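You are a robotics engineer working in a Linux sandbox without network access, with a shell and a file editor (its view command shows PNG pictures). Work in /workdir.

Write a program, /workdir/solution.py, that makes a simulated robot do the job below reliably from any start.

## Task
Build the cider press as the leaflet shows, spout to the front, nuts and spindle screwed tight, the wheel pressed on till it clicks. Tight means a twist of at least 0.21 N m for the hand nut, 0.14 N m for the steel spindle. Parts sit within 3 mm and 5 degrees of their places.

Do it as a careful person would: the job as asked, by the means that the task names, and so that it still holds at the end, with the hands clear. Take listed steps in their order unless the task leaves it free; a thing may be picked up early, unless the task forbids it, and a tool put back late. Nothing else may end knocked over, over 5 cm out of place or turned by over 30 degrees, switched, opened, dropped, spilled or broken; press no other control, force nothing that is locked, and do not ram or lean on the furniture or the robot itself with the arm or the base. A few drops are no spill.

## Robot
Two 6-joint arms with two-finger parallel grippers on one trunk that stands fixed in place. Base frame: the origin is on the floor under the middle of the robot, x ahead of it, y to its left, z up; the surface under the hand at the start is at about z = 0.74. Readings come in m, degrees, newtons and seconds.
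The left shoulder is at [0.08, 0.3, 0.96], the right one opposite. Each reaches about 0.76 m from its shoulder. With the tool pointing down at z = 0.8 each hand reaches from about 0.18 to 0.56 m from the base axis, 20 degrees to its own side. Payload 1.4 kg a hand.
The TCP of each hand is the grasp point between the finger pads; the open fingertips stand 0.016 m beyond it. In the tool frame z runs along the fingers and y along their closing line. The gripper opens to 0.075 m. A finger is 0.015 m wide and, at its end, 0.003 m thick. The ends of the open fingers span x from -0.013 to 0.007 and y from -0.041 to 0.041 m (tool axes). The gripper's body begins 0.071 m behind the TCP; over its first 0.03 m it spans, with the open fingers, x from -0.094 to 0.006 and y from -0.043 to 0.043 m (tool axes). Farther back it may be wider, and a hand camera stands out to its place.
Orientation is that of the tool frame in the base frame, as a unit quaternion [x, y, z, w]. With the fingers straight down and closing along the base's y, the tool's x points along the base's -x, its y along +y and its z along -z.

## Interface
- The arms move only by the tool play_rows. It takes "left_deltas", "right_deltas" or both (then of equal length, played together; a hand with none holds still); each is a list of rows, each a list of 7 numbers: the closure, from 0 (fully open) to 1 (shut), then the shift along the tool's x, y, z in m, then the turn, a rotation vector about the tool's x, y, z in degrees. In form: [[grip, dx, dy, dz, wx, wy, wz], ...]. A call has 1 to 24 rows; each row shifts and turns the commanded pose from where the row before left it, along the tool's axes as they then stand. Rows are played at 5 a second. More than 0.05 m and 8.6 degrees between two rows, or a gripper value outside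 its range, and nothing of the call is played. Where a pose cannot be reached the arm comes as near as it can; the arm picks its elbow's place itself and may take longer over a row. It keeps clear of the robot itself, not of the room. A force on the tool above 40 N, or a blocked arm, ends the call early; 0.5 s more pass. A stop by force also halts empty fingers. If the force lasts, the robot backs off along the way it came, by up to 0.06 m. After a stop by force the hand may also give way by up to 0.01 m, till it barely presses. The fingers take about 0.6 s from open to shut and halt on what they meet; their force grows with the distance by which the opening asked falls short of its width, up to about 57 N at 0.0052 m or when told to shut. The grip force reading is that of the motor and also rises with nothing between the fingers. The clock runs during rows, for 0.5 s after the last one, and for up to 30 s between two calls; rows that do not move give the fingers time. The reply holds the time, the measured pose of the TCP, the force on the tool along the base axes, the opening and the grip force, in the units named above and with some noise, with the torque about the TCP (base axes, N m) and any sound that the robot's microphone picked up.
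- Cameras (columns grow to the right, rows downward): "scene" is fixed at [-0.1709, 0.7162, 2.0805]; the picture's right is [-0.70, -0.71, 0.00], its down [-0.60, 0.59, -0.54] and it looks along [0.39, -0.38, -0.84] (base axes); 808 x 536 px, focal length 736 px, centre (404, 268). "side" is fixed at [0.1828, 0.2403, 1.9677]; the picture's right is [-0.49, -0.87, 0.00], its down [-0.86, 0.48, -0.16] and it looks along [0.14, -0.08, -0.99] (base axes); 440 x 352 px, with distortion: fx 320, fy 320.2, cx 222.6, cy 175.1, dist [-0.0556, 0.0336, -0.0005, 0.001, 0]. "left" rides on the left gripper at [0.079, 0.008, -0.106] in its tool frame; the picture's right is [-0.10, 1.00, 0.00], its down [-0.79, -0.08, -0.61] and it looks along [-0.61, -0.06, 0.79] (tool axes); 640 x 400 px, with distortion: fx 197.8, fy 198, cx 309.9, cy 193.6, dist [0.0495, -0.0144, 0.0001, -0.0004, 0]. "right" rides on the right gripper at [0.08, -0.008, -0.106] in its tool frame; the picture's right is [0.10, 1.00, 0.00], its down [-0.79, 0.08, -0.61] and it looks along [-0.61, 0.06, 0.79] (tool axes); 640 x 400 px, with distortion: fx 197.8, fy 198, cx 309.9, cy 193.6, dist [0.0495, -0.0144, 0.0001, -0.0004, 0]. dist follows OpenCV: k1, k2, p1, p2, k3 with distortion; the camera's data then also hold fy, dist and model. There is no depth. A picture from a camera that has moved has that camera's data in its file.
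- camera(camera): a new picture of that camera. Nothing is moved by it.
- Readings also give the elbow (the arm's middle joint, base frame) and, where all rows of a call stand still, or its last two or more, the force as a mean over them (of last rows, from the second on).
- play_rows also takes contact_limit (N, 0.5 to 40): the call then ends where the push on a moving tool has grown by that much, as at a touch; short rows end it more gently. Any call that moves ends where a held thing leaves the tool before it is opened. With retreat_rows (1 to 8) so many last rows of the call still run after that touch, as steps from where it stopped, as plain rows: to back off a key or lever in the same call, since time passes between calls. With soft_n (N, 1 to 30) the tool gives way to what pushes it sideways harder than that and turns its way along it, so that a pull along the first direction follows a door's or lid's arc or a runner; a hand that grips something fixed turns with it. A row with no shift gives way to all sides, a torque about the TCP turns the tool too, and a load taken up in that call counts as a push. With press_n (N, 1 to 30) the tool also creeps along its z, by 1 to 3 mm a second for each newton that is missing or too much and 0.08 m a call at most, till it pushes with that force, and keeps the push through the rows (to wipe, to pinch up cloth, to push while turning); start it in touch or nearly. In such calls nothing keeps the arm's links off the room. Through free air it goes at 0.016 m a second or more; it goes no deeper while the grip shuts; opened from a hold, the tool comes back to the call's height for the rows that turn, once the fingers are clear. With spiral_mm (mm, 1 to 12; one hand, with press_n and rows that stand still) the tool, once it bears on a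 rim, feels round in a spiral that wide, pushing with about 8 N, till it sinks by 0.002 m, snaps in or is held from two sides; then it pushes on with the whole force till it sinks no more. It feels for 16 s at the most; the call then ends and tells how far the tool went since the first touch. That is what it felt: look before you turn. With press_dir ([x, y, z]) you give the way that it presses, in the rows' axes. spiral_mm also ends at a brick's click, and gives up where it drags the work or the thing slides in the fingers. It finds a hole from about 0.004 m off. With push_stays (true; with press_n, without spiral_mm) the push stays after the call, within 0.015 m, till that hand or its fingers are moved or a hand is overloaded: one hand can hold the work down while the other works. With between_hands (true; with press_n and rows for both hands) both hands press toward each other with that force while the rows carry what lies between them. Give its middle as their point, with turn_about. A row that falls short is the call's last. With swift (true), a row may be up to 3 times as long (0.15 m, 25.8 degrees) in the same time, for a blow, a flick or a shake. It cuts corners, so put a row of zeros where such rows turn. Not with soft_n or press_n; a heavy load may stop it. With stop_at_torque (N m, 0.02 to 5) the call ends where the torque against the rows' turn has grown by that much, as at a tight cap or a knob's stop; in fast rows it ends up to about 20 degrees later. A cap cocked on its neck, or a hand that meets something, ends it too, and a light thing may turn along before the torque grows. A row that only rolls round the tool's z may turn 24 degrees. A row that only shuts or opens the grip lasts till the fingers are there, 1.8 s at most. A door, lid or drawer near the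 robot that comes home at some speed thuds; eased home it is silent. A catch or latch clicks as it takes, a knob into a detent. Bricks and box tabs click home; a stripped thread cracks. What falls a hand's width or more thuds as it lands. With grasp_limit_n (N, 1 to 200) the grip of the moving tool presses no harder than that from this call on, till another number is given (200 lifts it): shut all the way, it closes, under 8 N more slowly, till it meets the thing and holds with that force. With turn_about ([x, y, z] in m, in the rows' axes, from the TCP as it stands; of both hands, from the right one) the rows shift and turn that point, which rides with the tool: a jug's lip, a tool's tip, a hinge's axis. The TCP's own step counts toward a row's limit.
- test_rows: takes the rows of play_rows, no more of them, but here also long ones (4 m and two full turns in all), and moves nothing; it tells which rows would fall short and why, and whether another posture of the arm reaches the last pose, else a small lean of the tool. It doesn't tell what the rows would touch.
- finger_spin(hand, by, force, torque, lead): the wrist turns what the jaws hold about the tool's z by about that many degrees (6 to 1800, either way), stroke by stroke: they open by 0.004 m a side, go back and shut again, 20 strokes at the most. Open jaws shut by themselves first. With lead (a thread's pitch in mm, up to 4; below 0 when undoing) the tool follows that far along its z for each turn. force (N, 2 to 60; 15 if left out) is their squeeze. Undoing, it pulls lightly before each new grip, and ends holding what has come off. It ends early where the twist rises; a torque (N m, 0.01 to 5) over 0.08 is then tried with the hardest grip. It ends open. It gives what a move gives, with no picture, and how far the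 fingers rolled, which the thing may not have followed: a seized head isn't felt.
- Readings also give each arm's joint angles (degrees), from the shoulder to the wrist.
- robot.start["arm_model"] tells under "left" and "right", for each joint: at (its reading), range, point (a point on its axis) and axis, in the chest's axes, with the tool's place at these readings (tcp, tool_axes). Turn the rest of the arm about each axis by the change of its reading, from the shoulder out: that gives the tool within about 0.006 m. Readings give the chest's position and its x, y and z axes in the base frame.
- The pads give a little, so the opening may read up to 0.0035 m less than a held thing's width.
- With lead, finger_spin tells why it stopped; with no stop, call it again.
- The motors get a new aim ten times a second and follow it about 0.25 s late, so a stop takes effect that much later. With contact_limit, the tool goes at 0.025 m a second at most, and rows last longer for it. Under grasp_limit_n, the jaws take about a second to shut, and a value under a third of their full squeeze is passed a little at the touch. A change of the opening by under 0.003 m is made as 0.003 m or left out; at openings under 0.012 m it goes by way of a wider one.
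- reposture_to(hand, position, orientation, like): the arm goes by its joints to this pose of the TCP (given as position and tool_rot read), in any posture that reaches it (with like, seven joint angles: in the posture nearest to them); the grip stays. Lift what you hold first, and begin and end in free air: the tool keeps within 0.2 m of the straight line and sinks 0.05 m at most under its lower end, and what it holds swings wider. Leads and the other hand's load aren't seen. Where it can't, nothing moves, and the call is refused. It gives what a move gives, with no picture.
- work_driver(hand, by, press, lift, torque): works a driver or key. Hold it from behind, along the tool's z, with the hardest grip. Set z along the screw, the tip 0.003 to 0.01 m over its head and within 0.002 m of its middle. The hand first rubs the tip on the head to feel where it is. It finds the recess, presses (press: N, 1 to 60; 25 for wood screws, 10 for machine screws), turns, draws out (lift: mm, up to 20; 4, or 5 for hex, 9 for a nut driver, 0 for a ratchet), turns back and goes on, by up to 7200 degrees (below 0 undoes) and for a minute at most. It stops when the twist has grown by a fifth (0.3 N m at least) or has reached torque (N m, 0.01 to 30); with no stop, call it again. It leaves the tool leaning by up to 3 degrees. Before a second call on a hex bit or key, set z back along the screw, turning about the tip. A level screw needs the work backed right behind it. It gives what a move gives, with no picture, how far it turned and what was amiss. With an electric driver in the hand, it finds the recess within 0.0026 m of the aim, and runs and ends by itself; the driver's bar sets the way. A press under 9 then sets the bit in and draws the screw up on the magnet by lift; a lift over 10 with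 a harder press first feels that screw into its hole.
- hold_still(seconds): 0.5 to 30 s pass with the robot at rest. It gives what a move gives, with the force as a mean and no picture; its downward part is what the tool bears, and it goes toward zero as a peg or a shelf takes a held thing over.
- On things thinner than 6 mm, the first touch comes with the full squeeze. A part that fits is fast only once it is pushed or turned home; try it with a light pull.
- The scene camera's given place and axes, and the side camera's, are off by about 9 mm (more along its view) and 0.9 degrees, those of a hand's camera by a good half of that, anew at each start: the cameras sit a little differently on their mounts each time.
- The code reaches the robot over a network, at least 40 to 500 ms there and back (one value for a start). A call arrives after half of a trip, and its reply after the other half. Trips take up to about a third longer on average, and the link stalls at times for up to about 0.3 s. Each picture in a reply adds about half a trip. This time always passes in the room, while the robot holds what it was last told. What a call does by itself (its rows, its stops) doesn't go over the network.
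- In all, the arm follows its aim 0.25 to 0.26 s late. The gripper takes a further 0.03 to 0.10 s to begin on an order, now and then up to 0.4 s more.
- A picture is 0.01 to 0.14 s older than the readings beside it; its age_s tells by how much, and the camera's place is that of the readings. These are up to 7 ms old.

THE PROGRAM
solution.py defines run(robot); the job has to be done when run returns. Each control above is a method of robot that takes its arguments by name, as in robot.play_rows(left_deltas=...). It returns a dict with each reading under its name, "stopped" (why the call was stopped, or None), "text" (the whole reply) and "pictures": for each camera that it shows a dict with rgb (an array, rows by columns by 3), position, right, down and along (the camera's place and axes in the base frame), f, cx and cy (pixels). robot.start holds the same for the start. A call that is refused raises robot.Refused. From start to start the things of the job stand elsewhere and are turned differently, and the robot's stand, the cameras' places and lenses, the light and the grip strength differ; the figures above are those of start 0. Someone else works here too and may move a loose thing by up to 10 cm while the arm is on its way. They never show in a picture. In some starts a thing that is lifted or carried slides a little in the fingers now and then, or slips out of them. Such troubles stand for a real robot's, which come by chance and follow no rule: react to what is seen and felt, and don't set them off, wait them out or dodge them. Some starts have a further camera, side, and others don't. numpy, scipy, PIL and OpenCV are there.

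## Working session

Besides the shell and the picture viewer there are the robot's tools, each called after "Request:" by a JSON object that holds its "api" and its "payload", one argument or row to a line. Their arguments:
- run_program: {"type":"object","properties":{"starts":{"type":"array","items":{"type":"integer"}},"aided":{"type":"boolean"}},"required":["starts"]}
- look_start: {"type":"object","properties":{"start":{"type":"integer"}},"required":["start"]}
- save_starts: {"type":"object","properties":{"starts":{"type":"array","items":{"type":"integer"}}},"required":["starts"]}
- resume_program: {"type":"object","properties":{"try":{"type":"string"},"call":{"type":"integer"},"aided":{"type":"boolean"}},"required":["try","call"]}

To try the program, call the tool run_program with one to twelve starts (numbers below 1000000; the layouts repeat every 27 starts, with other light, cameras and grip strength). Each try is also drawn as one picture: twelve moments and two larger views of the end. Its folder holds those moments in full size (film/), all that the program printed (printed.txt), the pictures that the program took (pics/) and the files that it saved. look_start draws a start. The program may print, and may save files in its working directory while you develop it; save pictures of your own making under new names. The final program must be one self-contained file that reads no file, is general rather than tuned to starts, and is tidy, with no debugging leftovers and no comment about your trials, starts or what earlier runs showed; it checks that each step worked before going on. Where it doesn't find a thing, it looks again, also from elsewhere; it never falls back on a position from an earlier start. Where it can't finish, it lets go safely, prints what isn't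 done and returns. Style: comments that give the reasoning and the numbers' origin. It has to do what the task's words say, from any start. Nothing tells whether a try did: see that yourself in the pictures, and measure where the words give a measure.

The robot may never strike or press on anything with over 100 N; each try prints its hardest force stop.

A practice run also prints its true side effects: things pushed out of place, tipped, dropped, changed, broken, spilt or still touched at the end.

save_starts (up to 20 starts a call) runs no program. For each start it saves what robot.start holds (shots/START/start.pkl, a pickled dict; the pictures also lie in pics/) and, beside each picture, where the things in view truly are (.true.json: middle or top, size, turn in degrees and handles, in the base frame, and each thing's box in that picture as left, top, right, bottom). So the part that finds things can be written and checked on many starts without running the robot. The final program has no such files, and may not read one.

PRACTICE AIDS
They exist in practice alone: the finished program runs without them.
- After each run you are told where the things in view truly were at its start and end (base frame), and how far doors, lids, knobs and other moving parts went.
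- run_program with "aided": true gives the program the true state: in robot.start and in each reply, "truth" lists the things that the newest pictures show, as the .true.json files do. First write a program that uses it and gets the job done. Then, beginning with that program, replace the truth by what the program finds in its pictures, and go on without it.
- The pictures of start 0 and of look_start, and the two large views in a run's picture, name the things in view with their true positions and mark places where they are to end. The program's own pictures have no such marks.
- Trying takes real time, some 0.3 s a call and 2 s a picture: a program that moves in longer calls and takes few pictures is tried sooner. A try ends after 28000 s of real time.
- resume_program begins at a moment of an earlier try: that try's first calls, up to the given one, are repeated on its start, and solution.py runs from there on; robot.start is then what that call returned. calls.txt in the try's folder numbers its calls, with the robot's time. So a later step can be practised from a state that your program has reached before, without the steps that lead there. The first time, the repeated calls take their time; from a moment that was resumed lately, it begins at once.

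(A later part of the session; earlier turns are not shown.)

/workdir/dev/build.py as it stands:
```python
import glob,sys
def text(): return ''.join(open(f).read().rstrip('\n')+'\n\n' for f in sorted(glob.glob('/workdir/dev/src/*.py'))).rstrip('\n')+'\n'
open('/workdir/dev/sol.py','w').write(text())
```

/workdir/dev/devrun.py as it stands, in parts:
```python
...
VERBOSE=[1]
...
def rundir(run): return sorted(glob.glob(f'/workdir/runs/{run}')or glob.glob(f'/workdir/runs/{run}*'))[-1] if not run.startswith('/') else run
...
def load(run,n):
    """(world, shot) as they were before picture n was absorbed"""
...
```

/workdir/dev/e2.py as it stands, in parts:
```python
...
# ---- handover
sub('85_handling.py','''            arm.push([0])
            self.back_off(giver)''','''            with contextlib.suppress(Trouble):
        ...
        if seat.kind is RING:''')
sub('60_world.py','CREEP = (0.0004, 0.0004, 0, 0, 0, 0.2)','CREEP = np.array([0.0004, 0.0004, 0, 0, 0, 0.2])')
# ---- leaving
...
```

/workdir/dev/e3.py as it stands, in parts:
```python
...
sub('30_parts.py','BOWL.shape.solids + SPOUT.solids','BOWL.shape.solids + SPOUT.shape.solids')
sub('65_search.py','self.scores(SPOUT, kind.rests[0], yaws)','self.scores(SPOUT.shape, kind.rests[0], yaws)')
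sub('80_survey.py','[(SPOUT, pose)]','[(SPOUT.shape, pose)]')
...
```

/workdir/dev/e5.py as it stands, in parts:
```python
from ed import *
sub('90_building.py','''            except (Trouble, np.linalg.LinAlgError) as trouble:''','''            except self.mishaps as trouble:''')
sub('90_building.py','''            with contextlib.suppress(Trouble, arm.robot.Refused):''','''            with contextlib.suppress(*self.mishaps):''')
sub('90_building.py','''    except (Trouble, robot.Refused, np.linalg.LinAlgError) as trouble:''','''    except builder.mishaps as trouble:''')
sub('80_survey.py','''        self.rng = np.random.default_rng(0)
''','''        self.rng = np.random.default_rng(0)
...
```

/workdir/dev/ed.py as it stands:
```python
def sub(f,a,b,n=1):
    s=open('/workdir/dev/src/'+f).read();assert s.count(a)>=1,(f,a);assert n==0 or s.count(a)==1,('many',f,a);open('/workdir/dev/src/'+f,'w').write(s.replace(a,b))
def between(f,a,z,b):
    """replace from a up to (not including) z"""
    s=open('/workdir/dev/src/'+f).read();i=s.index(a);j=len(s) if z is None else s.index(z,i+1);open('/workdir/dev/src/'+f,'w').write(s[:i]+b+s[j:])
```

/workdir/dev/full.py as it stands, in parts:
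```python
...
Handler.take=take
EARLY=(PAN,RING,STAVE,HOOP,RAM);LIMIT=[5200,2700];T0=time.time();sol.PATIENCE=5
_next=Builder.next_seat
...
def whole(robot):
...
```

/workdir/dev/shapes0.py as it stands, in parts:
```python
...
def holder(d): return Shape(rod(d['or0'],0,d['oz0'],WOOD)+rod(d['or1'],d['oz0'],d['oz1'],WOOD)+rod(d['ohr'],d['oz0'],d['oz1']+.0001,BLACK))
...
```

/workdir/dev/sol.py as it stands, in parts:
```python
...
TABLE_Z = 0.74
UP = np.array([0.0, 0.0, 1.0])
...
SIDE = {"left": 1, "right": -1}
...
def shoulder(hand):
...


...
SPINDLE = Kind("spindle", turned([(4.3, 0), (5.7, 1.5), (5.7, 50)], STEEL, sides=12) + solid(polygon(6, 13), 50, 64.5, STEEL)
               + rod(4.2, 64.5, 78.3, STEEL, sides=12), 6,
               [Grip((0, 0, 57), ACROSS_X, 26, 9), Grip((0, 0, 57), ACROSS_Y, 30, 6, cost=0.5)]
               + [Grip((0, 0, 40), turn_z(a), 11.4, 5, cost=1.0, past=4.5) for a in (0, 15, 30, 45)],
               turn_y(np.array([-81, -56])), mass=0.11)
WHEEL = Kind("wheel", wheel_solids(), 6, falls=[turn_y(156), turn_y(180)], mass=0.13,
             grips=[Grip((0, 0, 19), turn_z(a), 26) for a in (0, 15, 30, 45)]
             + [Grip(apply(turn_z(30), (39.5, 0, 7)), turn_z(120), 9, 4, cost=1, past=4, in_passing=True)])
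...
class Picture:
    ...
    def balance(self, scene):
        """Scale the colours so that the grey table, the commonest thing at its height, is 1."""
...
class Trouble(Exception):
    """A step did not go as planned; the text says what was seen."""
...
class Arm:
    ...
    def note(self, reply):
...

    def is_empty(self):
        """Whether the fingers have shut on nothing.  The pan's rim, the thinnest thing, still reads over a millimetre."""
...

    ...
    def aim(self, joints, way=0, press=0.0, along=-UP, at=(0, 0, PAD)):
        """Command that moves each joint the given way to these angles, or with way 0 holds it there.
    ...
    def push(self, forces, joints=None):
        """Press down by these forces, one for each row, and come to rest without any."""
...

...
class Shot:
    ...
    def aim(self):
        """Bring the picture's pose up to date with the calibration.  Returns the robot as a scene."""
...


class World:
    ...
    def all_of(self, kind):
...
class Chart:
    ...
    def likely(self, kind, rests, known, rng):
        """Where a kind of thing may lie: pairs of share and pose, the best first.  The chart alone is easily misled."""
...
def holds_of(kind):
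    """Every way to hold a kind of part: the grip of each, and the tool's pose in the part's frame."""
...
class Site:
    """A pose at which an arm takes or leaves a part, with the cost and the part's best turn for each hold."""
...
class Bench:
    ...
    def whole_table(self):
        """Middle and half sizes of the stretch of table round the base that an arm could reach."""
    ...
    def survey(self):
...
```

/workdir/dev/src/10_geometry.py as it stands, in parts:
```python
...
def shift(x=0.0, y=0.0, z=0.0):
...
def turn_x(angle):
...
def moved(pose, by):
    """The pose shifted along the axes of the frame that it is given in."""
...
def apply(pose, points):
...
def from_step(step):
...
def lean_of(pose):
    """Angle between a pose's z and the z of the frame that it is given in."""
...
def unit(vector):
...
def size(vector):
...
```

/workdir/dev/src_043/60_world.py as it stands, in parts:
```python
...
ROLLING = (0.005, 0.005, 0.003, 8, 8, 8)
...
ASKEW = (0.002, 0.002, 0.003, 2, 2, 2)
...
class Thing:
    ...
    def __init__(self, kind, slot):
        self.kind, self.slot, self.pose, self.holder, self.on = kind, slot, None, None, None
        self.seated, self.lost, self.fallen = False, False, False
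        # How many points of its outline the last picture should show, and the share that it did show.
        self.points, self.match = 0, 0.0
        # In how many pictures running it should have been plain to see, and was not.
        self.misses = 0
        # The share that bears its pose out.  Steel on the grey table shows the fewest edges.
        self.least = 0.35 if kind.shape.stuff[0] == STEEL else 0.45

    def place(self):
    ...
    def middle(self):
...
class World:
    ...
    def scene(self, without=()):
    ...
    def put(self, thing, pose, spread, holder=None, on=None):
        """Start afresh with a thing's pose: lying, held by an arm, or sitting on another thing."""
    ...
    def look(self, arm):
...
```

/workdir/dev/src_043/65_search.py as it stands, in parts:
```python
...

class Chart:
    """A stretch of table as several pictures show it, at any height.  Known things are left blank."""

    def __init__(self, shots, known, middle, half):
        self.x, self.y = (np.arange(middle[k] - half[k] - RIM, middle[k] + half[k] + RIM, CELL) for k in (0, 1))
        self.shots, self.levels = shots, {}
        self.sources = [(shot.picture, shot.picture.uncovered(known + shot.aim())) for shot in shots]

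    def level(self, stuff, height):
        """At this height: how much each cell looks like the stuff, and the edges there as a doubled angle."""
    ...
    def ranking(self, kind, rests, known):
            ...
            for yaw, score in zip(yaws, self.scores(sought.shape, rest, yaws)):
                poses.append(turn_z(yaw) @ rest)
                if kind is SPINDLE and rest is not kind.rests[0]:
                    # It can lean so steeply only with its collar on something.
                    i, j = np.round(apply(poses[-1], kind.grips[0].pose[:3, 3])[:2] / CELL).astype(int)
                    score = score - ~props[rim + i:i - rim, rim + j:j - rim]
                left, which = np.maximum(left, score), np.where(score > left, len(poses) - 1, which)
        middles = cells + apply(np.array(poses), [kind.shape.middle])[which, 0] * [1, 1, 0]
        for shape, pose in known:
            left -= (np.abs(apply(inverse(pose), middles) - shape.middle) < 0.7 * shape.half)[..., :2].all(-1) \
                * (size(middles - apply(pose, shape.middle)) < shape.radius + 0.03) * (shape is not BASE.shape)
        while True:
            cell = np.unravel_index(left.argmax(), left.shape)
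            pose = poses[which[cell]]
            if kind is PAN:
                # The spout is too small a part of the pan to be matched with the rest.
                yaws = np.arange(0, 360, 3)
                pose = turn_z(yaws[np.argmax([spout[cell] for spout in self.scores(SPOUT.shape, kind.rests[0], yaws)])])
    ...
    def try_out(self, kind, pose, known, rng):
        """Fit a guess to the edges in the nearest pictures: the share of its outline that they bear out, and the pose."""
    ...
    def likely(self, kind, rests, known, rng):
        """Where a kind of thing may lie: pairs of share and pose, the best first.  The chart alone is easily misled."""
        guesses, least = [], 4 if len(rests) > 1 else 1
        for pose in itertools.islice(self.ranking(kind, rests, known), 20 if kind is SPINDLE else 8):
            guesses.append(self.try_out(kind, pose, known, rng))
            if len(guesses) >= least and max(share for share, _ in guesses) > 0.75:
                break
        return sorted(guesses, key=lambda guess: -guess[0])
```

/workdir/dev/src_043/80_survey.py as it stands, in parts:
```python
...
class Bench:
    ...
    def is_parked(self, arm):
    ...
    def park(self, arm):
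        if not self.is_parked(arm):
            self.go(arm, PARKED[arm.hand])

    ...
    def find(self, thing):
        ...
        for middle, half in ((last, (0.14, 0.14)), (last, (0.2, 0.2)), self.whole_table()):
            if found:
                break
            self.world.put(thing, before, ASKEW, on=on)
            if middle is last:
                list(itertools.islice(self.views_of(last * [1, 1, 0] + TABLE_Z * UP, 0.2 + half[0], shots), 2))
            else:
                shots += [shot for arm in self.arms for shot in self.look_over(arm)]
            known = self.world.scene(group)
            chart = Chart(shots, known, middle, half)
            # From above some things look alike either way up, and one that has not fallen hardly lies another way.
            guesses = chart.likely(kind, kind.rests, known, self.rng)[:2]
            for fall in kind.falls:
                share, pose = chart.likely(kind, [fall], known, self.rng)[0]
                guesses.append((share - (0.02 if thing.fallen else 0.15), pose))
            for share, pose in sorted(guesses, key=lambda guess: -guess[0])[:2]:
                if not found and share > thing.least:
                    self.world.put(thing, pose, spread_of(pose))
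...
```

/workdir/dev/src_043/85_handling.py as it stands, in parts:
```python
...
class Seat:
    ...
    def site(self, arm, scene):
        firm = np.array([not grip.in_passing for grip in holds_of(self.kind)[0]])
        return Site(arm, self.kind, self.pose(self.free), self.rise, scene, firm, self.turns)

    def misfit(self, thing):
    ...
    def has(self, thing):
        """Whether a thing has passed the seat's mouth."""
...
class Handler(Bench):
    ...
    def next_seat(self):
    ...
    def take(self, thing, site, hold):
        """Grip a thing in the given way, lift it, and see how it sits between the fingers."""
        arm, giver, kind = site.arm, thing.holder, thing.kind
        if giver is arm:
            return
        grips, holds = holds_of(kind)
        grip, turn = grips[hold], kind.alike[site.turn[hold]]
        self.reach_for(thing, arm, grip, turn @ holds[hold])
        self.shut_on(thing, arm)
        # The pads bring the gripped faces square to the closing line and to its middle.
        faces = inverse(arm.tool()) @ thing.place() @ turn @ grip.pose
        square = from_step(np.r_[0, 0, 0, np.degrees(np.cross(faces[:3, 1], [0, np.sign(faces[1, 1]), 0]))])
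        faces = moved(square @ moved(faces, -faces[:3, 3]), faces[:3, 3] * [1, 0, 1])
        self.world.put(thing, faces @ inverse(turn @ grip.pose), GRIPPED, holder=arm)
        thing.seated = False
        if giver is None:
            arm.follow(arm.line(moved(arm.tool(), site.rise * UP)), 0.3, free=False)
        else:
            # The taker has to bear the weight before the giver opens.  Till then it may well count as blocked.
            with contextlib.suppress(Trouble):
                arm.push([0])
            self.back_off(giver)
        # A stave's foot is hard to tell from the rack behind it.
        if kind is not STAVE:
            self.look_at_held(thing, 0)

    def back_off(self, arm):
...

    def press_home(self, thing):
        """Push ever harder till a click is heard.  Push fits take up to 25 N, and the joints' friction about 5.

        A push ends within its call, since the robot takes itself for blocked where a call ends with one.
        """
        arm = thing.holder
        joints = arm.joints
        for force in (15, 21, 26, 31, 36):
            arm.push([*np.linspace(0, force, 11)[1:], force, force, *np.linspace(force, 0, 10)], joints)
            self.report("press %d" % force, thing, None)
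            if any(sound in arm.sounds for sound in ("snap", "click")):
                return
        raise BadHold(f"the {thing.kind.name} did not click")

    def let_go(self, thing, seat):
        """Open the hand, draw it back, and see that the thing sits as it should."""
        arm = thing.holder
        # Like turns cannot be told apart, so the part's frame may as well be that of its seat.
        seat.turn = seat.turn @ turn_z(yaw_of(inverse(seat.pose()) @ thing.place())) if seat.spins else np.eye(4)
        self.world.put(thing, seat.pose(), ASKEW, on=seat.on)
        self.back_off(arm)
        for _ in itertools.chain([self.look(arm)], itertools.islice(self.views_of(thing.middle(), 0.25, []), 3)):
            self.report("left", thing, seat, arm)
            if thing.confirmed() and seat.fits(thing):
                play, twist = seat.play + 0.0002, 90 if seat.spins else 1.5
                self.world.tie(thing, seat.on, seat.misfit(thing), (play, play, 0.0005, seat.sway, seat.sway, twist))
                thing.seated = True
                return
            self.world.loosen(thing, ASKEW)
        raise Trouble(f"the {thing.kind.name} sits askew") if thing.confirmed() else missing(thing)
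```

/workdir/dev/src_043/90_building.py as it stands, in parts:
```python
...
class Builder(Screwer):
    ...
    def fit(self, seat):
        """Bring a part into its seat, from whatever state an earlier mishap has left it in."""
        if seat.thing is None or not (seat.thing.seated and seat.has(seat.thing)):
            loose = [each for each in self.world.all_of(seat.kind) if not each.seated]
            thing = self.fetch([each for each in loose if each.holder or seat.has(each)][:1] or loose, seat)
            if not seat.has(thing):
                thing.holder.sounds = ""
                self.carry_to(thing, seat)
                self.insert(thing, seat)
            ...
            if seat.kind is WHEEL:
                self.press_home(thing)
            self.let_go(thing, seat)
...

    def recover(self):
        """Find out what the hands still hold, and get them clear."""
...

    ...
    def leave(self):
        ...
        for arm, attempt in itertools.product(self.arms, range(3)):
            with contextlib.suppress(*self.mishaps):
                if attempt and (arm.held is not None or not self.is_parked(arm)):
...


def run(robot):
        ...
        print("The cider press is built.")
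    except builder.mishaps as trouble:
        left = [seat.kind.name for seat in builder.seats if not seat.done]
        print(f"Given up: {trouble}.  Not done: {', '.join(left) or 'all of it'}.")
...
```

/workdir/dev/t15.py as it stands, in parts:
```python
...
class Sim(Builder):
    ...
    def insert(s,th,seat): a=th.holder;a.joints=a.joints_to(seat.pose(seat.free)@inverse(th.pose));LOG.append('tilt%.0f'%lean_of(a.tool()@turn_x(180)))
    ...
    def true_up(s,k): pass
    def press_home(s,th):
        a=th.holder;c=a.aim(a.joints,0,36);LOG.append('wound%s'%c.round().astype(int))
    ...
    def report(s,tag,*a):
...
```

```bash
cd /workdir/dev; cat > e1.py <<'E'
from ed import *
# --- slips
sub('60_world.py','''        self.seated, self.lost, self.fallen = False, False, False
''','''        self.seated, self.lost, self.fallen = False, False, False
        # Its pose, and what it sat on, when it was last picked up.
        self.origin = None
''')
sub('85_handling.py','''        faces = moved(square @ moved(faces, -faces[:3, 3]), faces[:3, 3] * [1, 0, 1])
''','''        faces = moved(square @ moved(faces, -faces[:3, 3]), faces[:3, 3] * [1, 0, 1])
        if giver is None:
            thing.origin = thing.pose, thing.on
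''')
between('90_building.py','    def recover(self):','            if not self.is_parked(arm):','''    def lose(self, thing):
        """Guess where a thing has landed that has left the fingers: in a place that it was just over, or on the table."""
        seat, thing.lost = self.next_seat(), True
        for pose, on in [thing.origin] + ([(seat.pose(), seat.on)] if seat else []):
            off = thing.middle() - apply(pose, thing.kind.shape.middle)
            if size(off[:2]) < 0.02 and off[2] < 0.05:
                return self.world.put(thing, pose, ASKEW, on=on)
        self.world.put(thing, moved(thing.kind.rests[0], thing.middle() * [1, 1, 0] + TABLE_Z * UP), ROLLING)
        thing.fallen = True

    def recover(self):
        """Find out what the hands still hold, and get them clear."""
        for arm in self.arms:
            arm.note(arm.robot.hold_still(seconds=1))
            if arm.held is not None and arm.is_empty():
                self.lose(arm.held)
''')
# --- wheel
sub('85_handling.py','''        firm = np.array([not grip.in_passing for grip in holds_of(self.kind)[0]])
        return Site(arm, self.kind, self.pose(self.free), self.rise, scene, firm, self.turns)
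''','''        grips, holds = holds_of(self.kind)
        firm = np.array([not grip.in_passing for grip in grips])
        site = Site(arm, self.kind, self.pose(self.free), self.rise, scene, firm, self.turns)
        if self.kind is WHEEL:
            # The robot stops where the wrist is wound up by 31 degrees.  At a lean of 50 that is enough for 33 N.
            site.cost += 0.4 * (1 + self.failures) * np.maximum(lean_of(holds @ turn_x(180)) - 50, 0)
        return site
''')
between('85_handling.py','    def press_home(self, thing):','    def let_go(','''    def press_home(self, thing, seat):
        """Push ever harder till a click is heard.  Push fits take up to 25 N, and the joints' friction about 5.

        A push ends within its call, since the robot takes itself for blocked where a call ends with one.
        Where this hold cannot push hard enough, the thing is left in its seat to be taken with another.
        """
        arm, joints, stopped = thing.holder, thing.holder.joints, False
        for force in (15, 21, 26, 31, 36):
            try:
                arm.push([*np.linspace(0, force, 11)[1:], force, force, *np.linspace(force, 0, 10)], joints)
            except Trouble:
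                if arm.is_empty() or not seat.has(thing):
                    raise
                stopped = True
            self.report("press %d" % force, thing, None)
            if any(sound in arm.sounds for sound in ("snap", "click")):
                return
            if stopped:
                break
        self.world.put(thing, thing.place(), ASKEW, on=seat.on)
        self.back_off(arm)
        self.look(arm)
        raise Trouble(f"the {thing.kind.name} did not click")

''')
sub('90_building.py','self.press_home(thing)','self.press_home(thing, seat)')
# --- no shots
sub('80_survey.py','''            known = self.world.scene(group)
''','''            if not shots:
                continue
            known = self.world.scene(group)
''')
sub('90_building.py','''    except builder.mishaps as trouble:
        left =''','''    except Exception as trouble:
        # Whatever it was, the hands still have to be emptied and taken away.
        left =''')
sub('90_building.py','with contextlib.suppress(*self.mishaps):','with contextlib.suppress(Exception):')
# --- spindle
sub('65_search.py','''        for shape, pose in known:
            left -=''','''        if kind is SPINDLE:
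            # Any lines look like steel, as do those of the leaflet.  Beyond 0.65 m no hand could take it anyway.
            left -= np.min([size((middles - shoulder(hand)[:3, 3])[..., :2]) for hand in SIDE], 0) > 0.65
        for shape, pose in known:
            left -=''')
sub('65_search.py','''                break
        return sorted(guesses, key=lambda guess: -guess[0])''','''                break
        guesses.sort(key=lambda guess: -guess[0])
        if kind is SPINDLE and guesses[0][0] < 0.8:
            guesses += [self.try_out(kind, overhanging(pose), known, rng) for _, pose in guesses[:4]]
        return sorted(guesses, key=lambda guess: -guess[0])''')
sub('65_search.py','''class Chart:
''','''def overhanging(pose):
    """A lying spindle, tipped about its collar as it is when its thread hangs over the table's edge."""
    collar, axis = apply(pose, SPINDLE.grips[0].pose[:3, 3]), unit(np.cross(UP, pose[:3, 2]))
    return shift(*collar) @ from_step(np.r_[0, 0, 0, (66 - lean_of(pose)) * axis]) @ shift(*-collar) @ pose


class Chart:
''')
E
python e1.py && python build.py && sed -i 's/def press_home(s,th):/def press_home(s,th,seat):/' t15.py; ls /workdir/runs/044_start286/st | tr '\n' ' '; grep -n "spindle\|SP\|snap" /workdir/runs/044_start286/log.txt /workdir/runs/044_start313/log.txt | cut -c1-220; ls t*.py | tr '\n' ' '; grep -l "Chart(" t*.py
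```

```text
0007.pkl 0010.pkl 0013.pkl 0017.pkl 0020.pkl 0023.pkl 0026.pkl 0029.pkl 0032.pkl 0035.pkl 0041.pkl 0045.pkl 0048.pkl 0052.pkl 0056.pkl 0059.pkl 0062.pkl 0065.pkl 0068.pkl 0071.pkl 0076.pkl 0079.pkl 0083.pkl 0087.pkl 0091.pkl 0095.pkl 0099.pkl /workdir/runs/044_start286/log.txt:71:    spindle 0.57 71  F [0.1 0.4 0.7] w74.9   
/workdir/runs/044_start286/log.txt:92:== snap survey call 71 t 120.1
/workdir/runs/044_start286/log.txt:93:SP [0.82 0.45 0.75] tilt 80.74925367688621 True ([349, -388, 746], -146.0) [np.float64(inf), np.float64(inf)]
/workdir/runs/044_start286/log.txt:101:    find spindle 0.65 [0.82 0.54 0.75] tilt 93 True 99  F [ 2.2  0.4 -0.3] w74.9 m80/84  
/workdir/runs/044_start286/log.txt:102:    find spindle 0.57 [0.82 0.54 0.75] tilt 83 True 99  F [ 2.2  0.4 -0.3] w74.9 m80/84  
/workdir/runs/044_start286/log.txt:103:SP [0.82 0.54 0.75] tilt 90.93442263930709 False ([349, -388, 746], -146.0) [np.float64(inf), np.float64(inf)]
/workdir/runs/044_start286/log.txt:104:== snap found call 99 t 216.9
/workdir/runs/044_start313/log.txt:71:    spindle 0.55 71  F [0.6 0.5 0.8] w75.1   
/workdir/runs/044_start313/log.txt:92:== snap survey call 71 t 114.4
/workdir/runs/044_start313/log.txt:93:SP [ 0.36 -0.38  0.75] tilt 78.85274696394087 True ([349, -388, 746], -146.0) [np.float64(inf), np.float64(inf)]
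/workdir/runs/044_start313/log.txt:100:    find spindle 0.77 [ 0.35 -0.39  0.75] tilt 66 True 90  F [ 0.2 -0.5  0.9] w75.1 m88/100  
/workdir/runs/044_start313/log.txt:101:    find spindle 0.39 [ 0.35 -0.39  0.75] tilt 79 True 90  F [ 0.2 -0.5  0.9] w75.1 m88/100  
/workdir/runs/044_start313/log.txt:102:SP [ 0.35 -0.39  0.75] tilt 63.046360657054535 False ([349, -388, 746], -146.0) [np.float64(inf), np.float64(0.545640929131466)]
/workdir/runs/044_start313/log.txt:103:== snap found call 90 t 182.2
t1.py t10.py t11.py t12.py t13.py t14.py t15.py t16.py t17.py t18.py t2.py t20.py t21.py t22.py t23.py t24.py t25.py t26.py t27.py t28.py t29.py t3.py t30.py t31.py t32.py t33.py t34.py t35.py t36.py t37.py t38.py t39.py t4.py t40.py t41.py t42.py t43.py t44.py t45.py t46.py t47.py t48.py t5.py t6.py t7.py t8.py t9.py t11.py
t27.py
t28.py
t29.py
t32.py
```

```bash
cd /workdir/dev; cat > t49.py <<'E'
from devrun import *
VERBOSE[0]=0
for run in sys.argv[1:]:
    run=rundir(run);b=pickle.load(open(run+'/snap/survey.pkl','rb'));n=b.arms[0].robot;w=b.world;shots=[]
    for f in sorted(glob.glob(run+'/st/*.pkl')):
        k=int(os.path.basename(f)[:4])
        if k>n: break
        _,s=load(run,k);s.arm=[a for a in b.arms if a.hand==s.arm.hand][0];shots.append(s)
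    sp,=w.all_of(SPINDLE);known=w.scene([sp])
    for s in shots: s.picture.balance(known+s.aim())
    t=time.time();g=Chart(shots,known,*b.whole_table()).likely(SPINDLE,SPINDLE.rests,known,b.rng)
    print(run[-12:],'was',sp.middle().round(3),'%.0fs'%(time.time()-t),['%.2f %s %.0f'%(s,(apply(p,SPINDLE.shape.middle)*1e3).round().astype(int),lean_of(p)) for s,p in g[:4]],flush=True)
E
(python t49.py 044_start286 044_start313 040_start200 040_start189 040_start191 040_start192 040_start194 > ../tmp/o1 2>&1 &  python t49.py 040_start195 040_start197 040_start198 040_start202 040_start204 040_start209 040_start214 > ../tmp/o2 2>&1; wait); cat ../tmp/o1 ../tmp/o2
```

```text
Traceback (most recent call last):
  File "/workdir/dev/t49.py", line 4, in <module>
    run=rundir(run);b=pickle.load(open(run+'/snap/survey.pkl','rb'));n=b.arms[0].robot;w=b.world;shots=[]
                      ~~~~~~~~~~~^^^^^^^^^^^^^^^^^^^^^^^^^^^^^^^^^^^
AttributeError: Can't get attribute 'Refused' on <module '__main__' from '/workdir/dev/t49.py'>
040_start195 was [ 0.52 -0.14  0.75] 4s ['0.82 [ 518 -141  751] 79', '0.32 [ 460 -270  774] 38', '0.00 [ 391 -116  767] 48', '0.00 [377 -91 784] 8']
040_start197 was [ 0.64 -0.28  0.75] 7s ['0.68 [ 633 -282  751] 85', '0.64 [ 636 -280  748] 76', '0.64 [ 636 -280  748] 74', '0.64 [ 634 -279  751] 77']
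040_start198 was [ 0.44 -0.39  0.75] 5s ['0.79 [ 440 -396  751] 83', '0.69 [ 440 -396  748] 77', '0.42 [ 452 -410  750] 68', '0.37 [ 415 -396  747] 70']
040_start202 was [ 0.53 -0.18  0.75] 7s ['0.62 [ 528 -187  750] 88', '0.61 [ 527 -185  746] 75', '0.33 [426  49 767] 63', '0.31 [426  50 766] 54']
040_start204 was [ 0.44 -0.1   0.77] 6s ['0.60 [ 442 -101  767] 60', '0.59 [ 442 -100  766] 57', '0.55 [662 395 764] 68', '0.54 [707 194 756] 90']
040_start209 was [ 0.49 -0.43  0.75] 6s ['0.73 [ 489 -427  754] 86', '0.69 [ 488 -428  751] 78', '0.59 [ 483 -413  760] 74', '0.56 [ 469 -444  743] 66']
040_start214 was [ 0.42 -0.36  0.75] 7s ['0.65 [ 417 -394  743] 58', '0.63 [ 414 -359  753] 72', '0.63 [ 417 -358  756] 95', '0.60 [ 414 -358  754] 83']
```

```bash
cd /workdir/dev; cat > e1.py <<'E'
from ed import *
sub('65_search.py','''        if kind is SPINDLE and guesses[0][0] < 0.8:
            guesses += [self.try_out(kind, overhanging(pose), known, rng) for _, pose in guesses[:4]]
''','''        if kind is SPINDLE:
            # The table's edge can only be in front of all other things.
            front = min(apply(pose, shape.corners)[:, 0].min() for shape, pose in known)
            guesses += [self.try_out(kind, overhanging(pose), known, rng) for _, pose in guesses[:5] if pose[0, 3] < front]
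''')
E
python e1.py; python build.py; cat >> devrun.py <<'E'
if not hasattr(sys.modules['__main__'],'Refused'): sys.modules['__main__'].Refused=type('Refused',(Exception,),{})
E
(python t49.py 044_start286 044_start313 040_start200 040_start214  > ../tmp/o1 2>&1 &  python t49.py 040_start189 040_start191 040_start192 040_start194 037_start178 > ../tmp/o2 2>&1; wait); cat ../tmp/o1 ../tmp/o2
```

```text
044_start286 was [0.82 0.45 0.76] 8s ['0.54 [ 355 -379  746] 85', '0.53 [ 355 -376  741] 77', '0.49 [ 356 -352  743] 61', '0.42 [ 378 -356  750] 79']
044_start313 was [ 0.35 -0.38  0.75] 8s ['0.55 [ 354 -378  750] 76', '0.52 [ 354 -376  749] 77', '0.51 [ 356 -355  740] 64', '0.41 [ 356 -352  747] 81']
040_start200 was [ 0.31 -0.45  0.75] 4s ['0.81 [ 306 -449  749] 78', '0.80 [ 306 -449  749] 76', '0.66 [ 309 -436  760] 67', '0.59 [ 312 -435  758] 88']
040_start214 was [ 0.42 -0.36  0.75] 8s ['0.63 [ 417 -358  756] 95', '0.60 [ 414 -358  754] 83', '0.56 [ 416 -394  749] 78', '0.39 [ 406 -345  756] 78']
040_start189 was [ 0.31 -0.36  0.75] 7s ['0.62 [ 312 -358  752] 82', '0.43 [ 307 -347  751] 82', '0.41 [ 342 -359  752] 88', '0.37 [ 310 -305  779] 127']
040_start191 was [ 0.37 -0.37  0.75] 5s ['0.75 [ 373 -368  750] 83', '0.72 [ 374 -368  749] 74', '0.65 [ 406 -360  752] 91', '0.62 [ 357 -364  754] 85']
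040_start192 was [0.72 0.22 0.75] 7s ['0.58 [ 407 -392  750] 87', '0.56 [705 258 755] 95', '0.51 [ 430 -431  754] 78', '0.47 [ 477 -130  749] 83']
040_start194 was [ 0.46 -0.54  0.75] 6s ['0.72 [ 462 -542  751] 87', '0.52 [ 439 -530  764] 56', '0.50 [610 159 753] 85', '0.49 [435 650 751] 93']
037_start178 was [0.81 0.49 0.75] 7s ['0.70 [ 348 -387  745] 68', '0.67 [ 351 -387  744] 63', '0.62 [ 344 -387  745] 75', '0.59 [ 354 -392  746] 68']
```

```bash
cd /workdir/runs; for r in 043_*; do echo "$r: $(cut -c1-150 $r/printed.txt | uniq -c | head -8 | tr '\n' '|')"; done; grep -h -i "left the\|slip\|no longer\|thud" 03[57]_*/log.txt 04[012]_*/log.txt 2>/dev/null | cut -c1-170 | head -40
```

```text
043_start271:       1 While fitting the beam: the beam cannot be brought to its place as it is held.|      1 While fitting the spindle: the right arm was stopped: stopped in row 21 (right hand): the held thing left the tool; the commanded pose is now the meas|      1 The cider press is built.|
043_start274:       1 The cider press is built.|
043_start277:       1 The cider press is built.|
043_start280:       2 While fitting the beam: the left arm was stopped: stopped in row 19 (left hand): the arm was blocked; the commanded pose is now the measured one.|      1 While fitting the beam: the left arm was stopped: stopped in row 8 (left hand): the arm was blocked; the commanded pose is now the measured one.|      1 While fitting the beam: the left arm was stopped: stopped in row 9 (left hand): the arm was blocked; the commanded pose is now the measured one.|      1 While fitting the wheel: the right arm was stopped: stopped in row 14 (right hand): the arm was blocked; the commanded pose is now the measured one.|      1 The cider press is built.|
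043_start282:       1 While fitting the stave: the left arm was stopped: stopped in row 6 (left hand): the held thing left the tool; the commanded pose is now the measured |     10 While fitting the stave: the stave was not found.|      1 Given up: the stave was not found.  Not done: stave, stave, stave, stave, stave, stave, stave, hoop, ram, beam, nut, nut, spindle, wheel.|
043_start286:       4 While fitting the spindle: the spindle is out of reach.|      1 Given up: the spindle is out of reach.  Not done: spindle, wheel.|
043_start287:       1 The cider press is built.|
043_start288:       1 While fitting the ring: the fingers closed to 0 mm on the ring.|      1 While fitting the ram: the right arm was stopped: stopped in row 6 (right hand): the held thing left the tool; the commanded pose is now the measured |      1 While fitting the spindle: the right arm was stopped: stopped in row 16 (right hand): the held thing left the tool; the commanded pose is now the meas|      1 While fitting the spindle: the spindle was not found.|      3 While fitting the spindle: the spindle is out of reach.|      1 Given up: the spindle is out of reach.  Not done: spindle, wheel.|
043_start289:       1 The cider press is built.|
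043_start291:       1 While fitting the ring: the left arm was stopped: stopped in row 2 (left hand): the force on the tool passed its limit at 40 N (the readings are from |      1 The cider press is built.|
043_start293:       1 While fitting the wheel: the left arm was stopped: stopped in row 9 (left hand): the held thing left the tool; the commanded pose is now the measured |      1 The cider press is built.|
!! call 92 play_rows heard None stopped stopped in row 7 (left hand): the held thing left the tool; the commanded pose is now the measured one
While fitting the pan: the left arm was stopped: stopped in row 7 (left hand): the held thing left the tool; the commanded pose is now the measured one.
!! call 2470 play_rows heard None stopped stopped in row 5 (left hand): the held thing left the tool; the commanded pose is now the measured one
While fitting the pan: the left arm was stopped: stopped in row 5 (left hand): the held thing left the tool; the commanded pose is now the measured one.
sol.Trouble: the left arm was stopped: stopped in row 5 (left hand): the held thing left the tool; the commanded pose is now the measured one
!! call 2269 play_rows heard None stopped stopped in row 6 (left hand): the held thing left the tool; the commanded pose is now the measured one
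While fitting the wheel: the left arm was stopped: stopped in row 6 (left hand): the held thing left the tool; the commanded pose is now the measured one.
!! call 659 play_rows heard thud stopped stopped in row 8 (right hand): the held thing left the tool; the commanded pose is now the measured one
While fitting the stave: the right arm was stopped: stopped in row 8 (right hand): the held thing left the tool; the commanded pose is now the measured one.
!! call 1622 play_rows heard thud stopped stopped in row 13 (left hand): the held thing left the tool; the commanded pose is now the measured one
While fitting the wheel: the left arm was stopped: stopped in row 13 (left hand): the held thing left the tool; the commanded pose is now the measured one.
!! call 667 play_rows heard None stopped stopped in row 8 (right hand): the held thing left the tool; the commanded pose is now the measured one
While fitting the beam: the right arm was stopped: stopped in row 8 (right hand): the held thing left the tool; the commanded pose is now the measured one.
!! call 721 play_rows heard None stopped stopped in row 7 (right hand): the held thing left the tool; the commanded pose is now the measured one
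While fitting the ram: the right arm was stopped: stopped in row 7 (right hand): the held thing left the tool; the commanded pose is now the measured one.
!! call 1421 play_rows heard None stopped stopped in row 7 (right hand): the held thing left the tool; the commanded pose is now the measured one
While fitting the spindle: the right arm was stopped: stopped in row 7 (right hand): the held thing left the tool; the commanded pose is now the measured one.
!! call 714 play_rows heard None stopped stopped in row 6 (right hand): the held thing left the tool; the commanded pose is now the measured one
While fitting the hoop: the right arm was stopped: stopped in row 6 (right hand): the held thing left the tool; the commanded pose is now the measured one.
```

```bash
cd /workdir/dev; sed -i 's/LIMIT=\[5200,2700\];T0=time.time();sol.PATIENCE=5/LIMIT=[8000,5500];T0=time.time();sol.PATIENCE=7/' full.py; python build.py; timeout 500 python t15.py w 10 8 22 0; cat > /workdir/solution.py <<'E'
import sys; sys.path.insert(0,'/workdir/dev')
from full import *
def run(robot):
    whole(robot)
E
```

```text
 10 [ 0.64 -0.  ]   dwheel:inf by_stopover:inf by_hand:18.1 L4 R3 tilt78 wound[26 54 98 23 -4 -1] 23s;
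 8 [0.65 0.05]   dwheel:5.4 L2 tilt51 wound[-22  65  54  68   5   5] 2s;
 22 [0.59 0.1 ]   dwheel:1.0 L2 tilt48 wound[-22  46  81  59  -3  -4] 2s;
 0 [0.49 0.1 ]   dwheel:0.6 L3 tilt33 wound[-24  35  85  66   2   5] 4s;
rss 147
```

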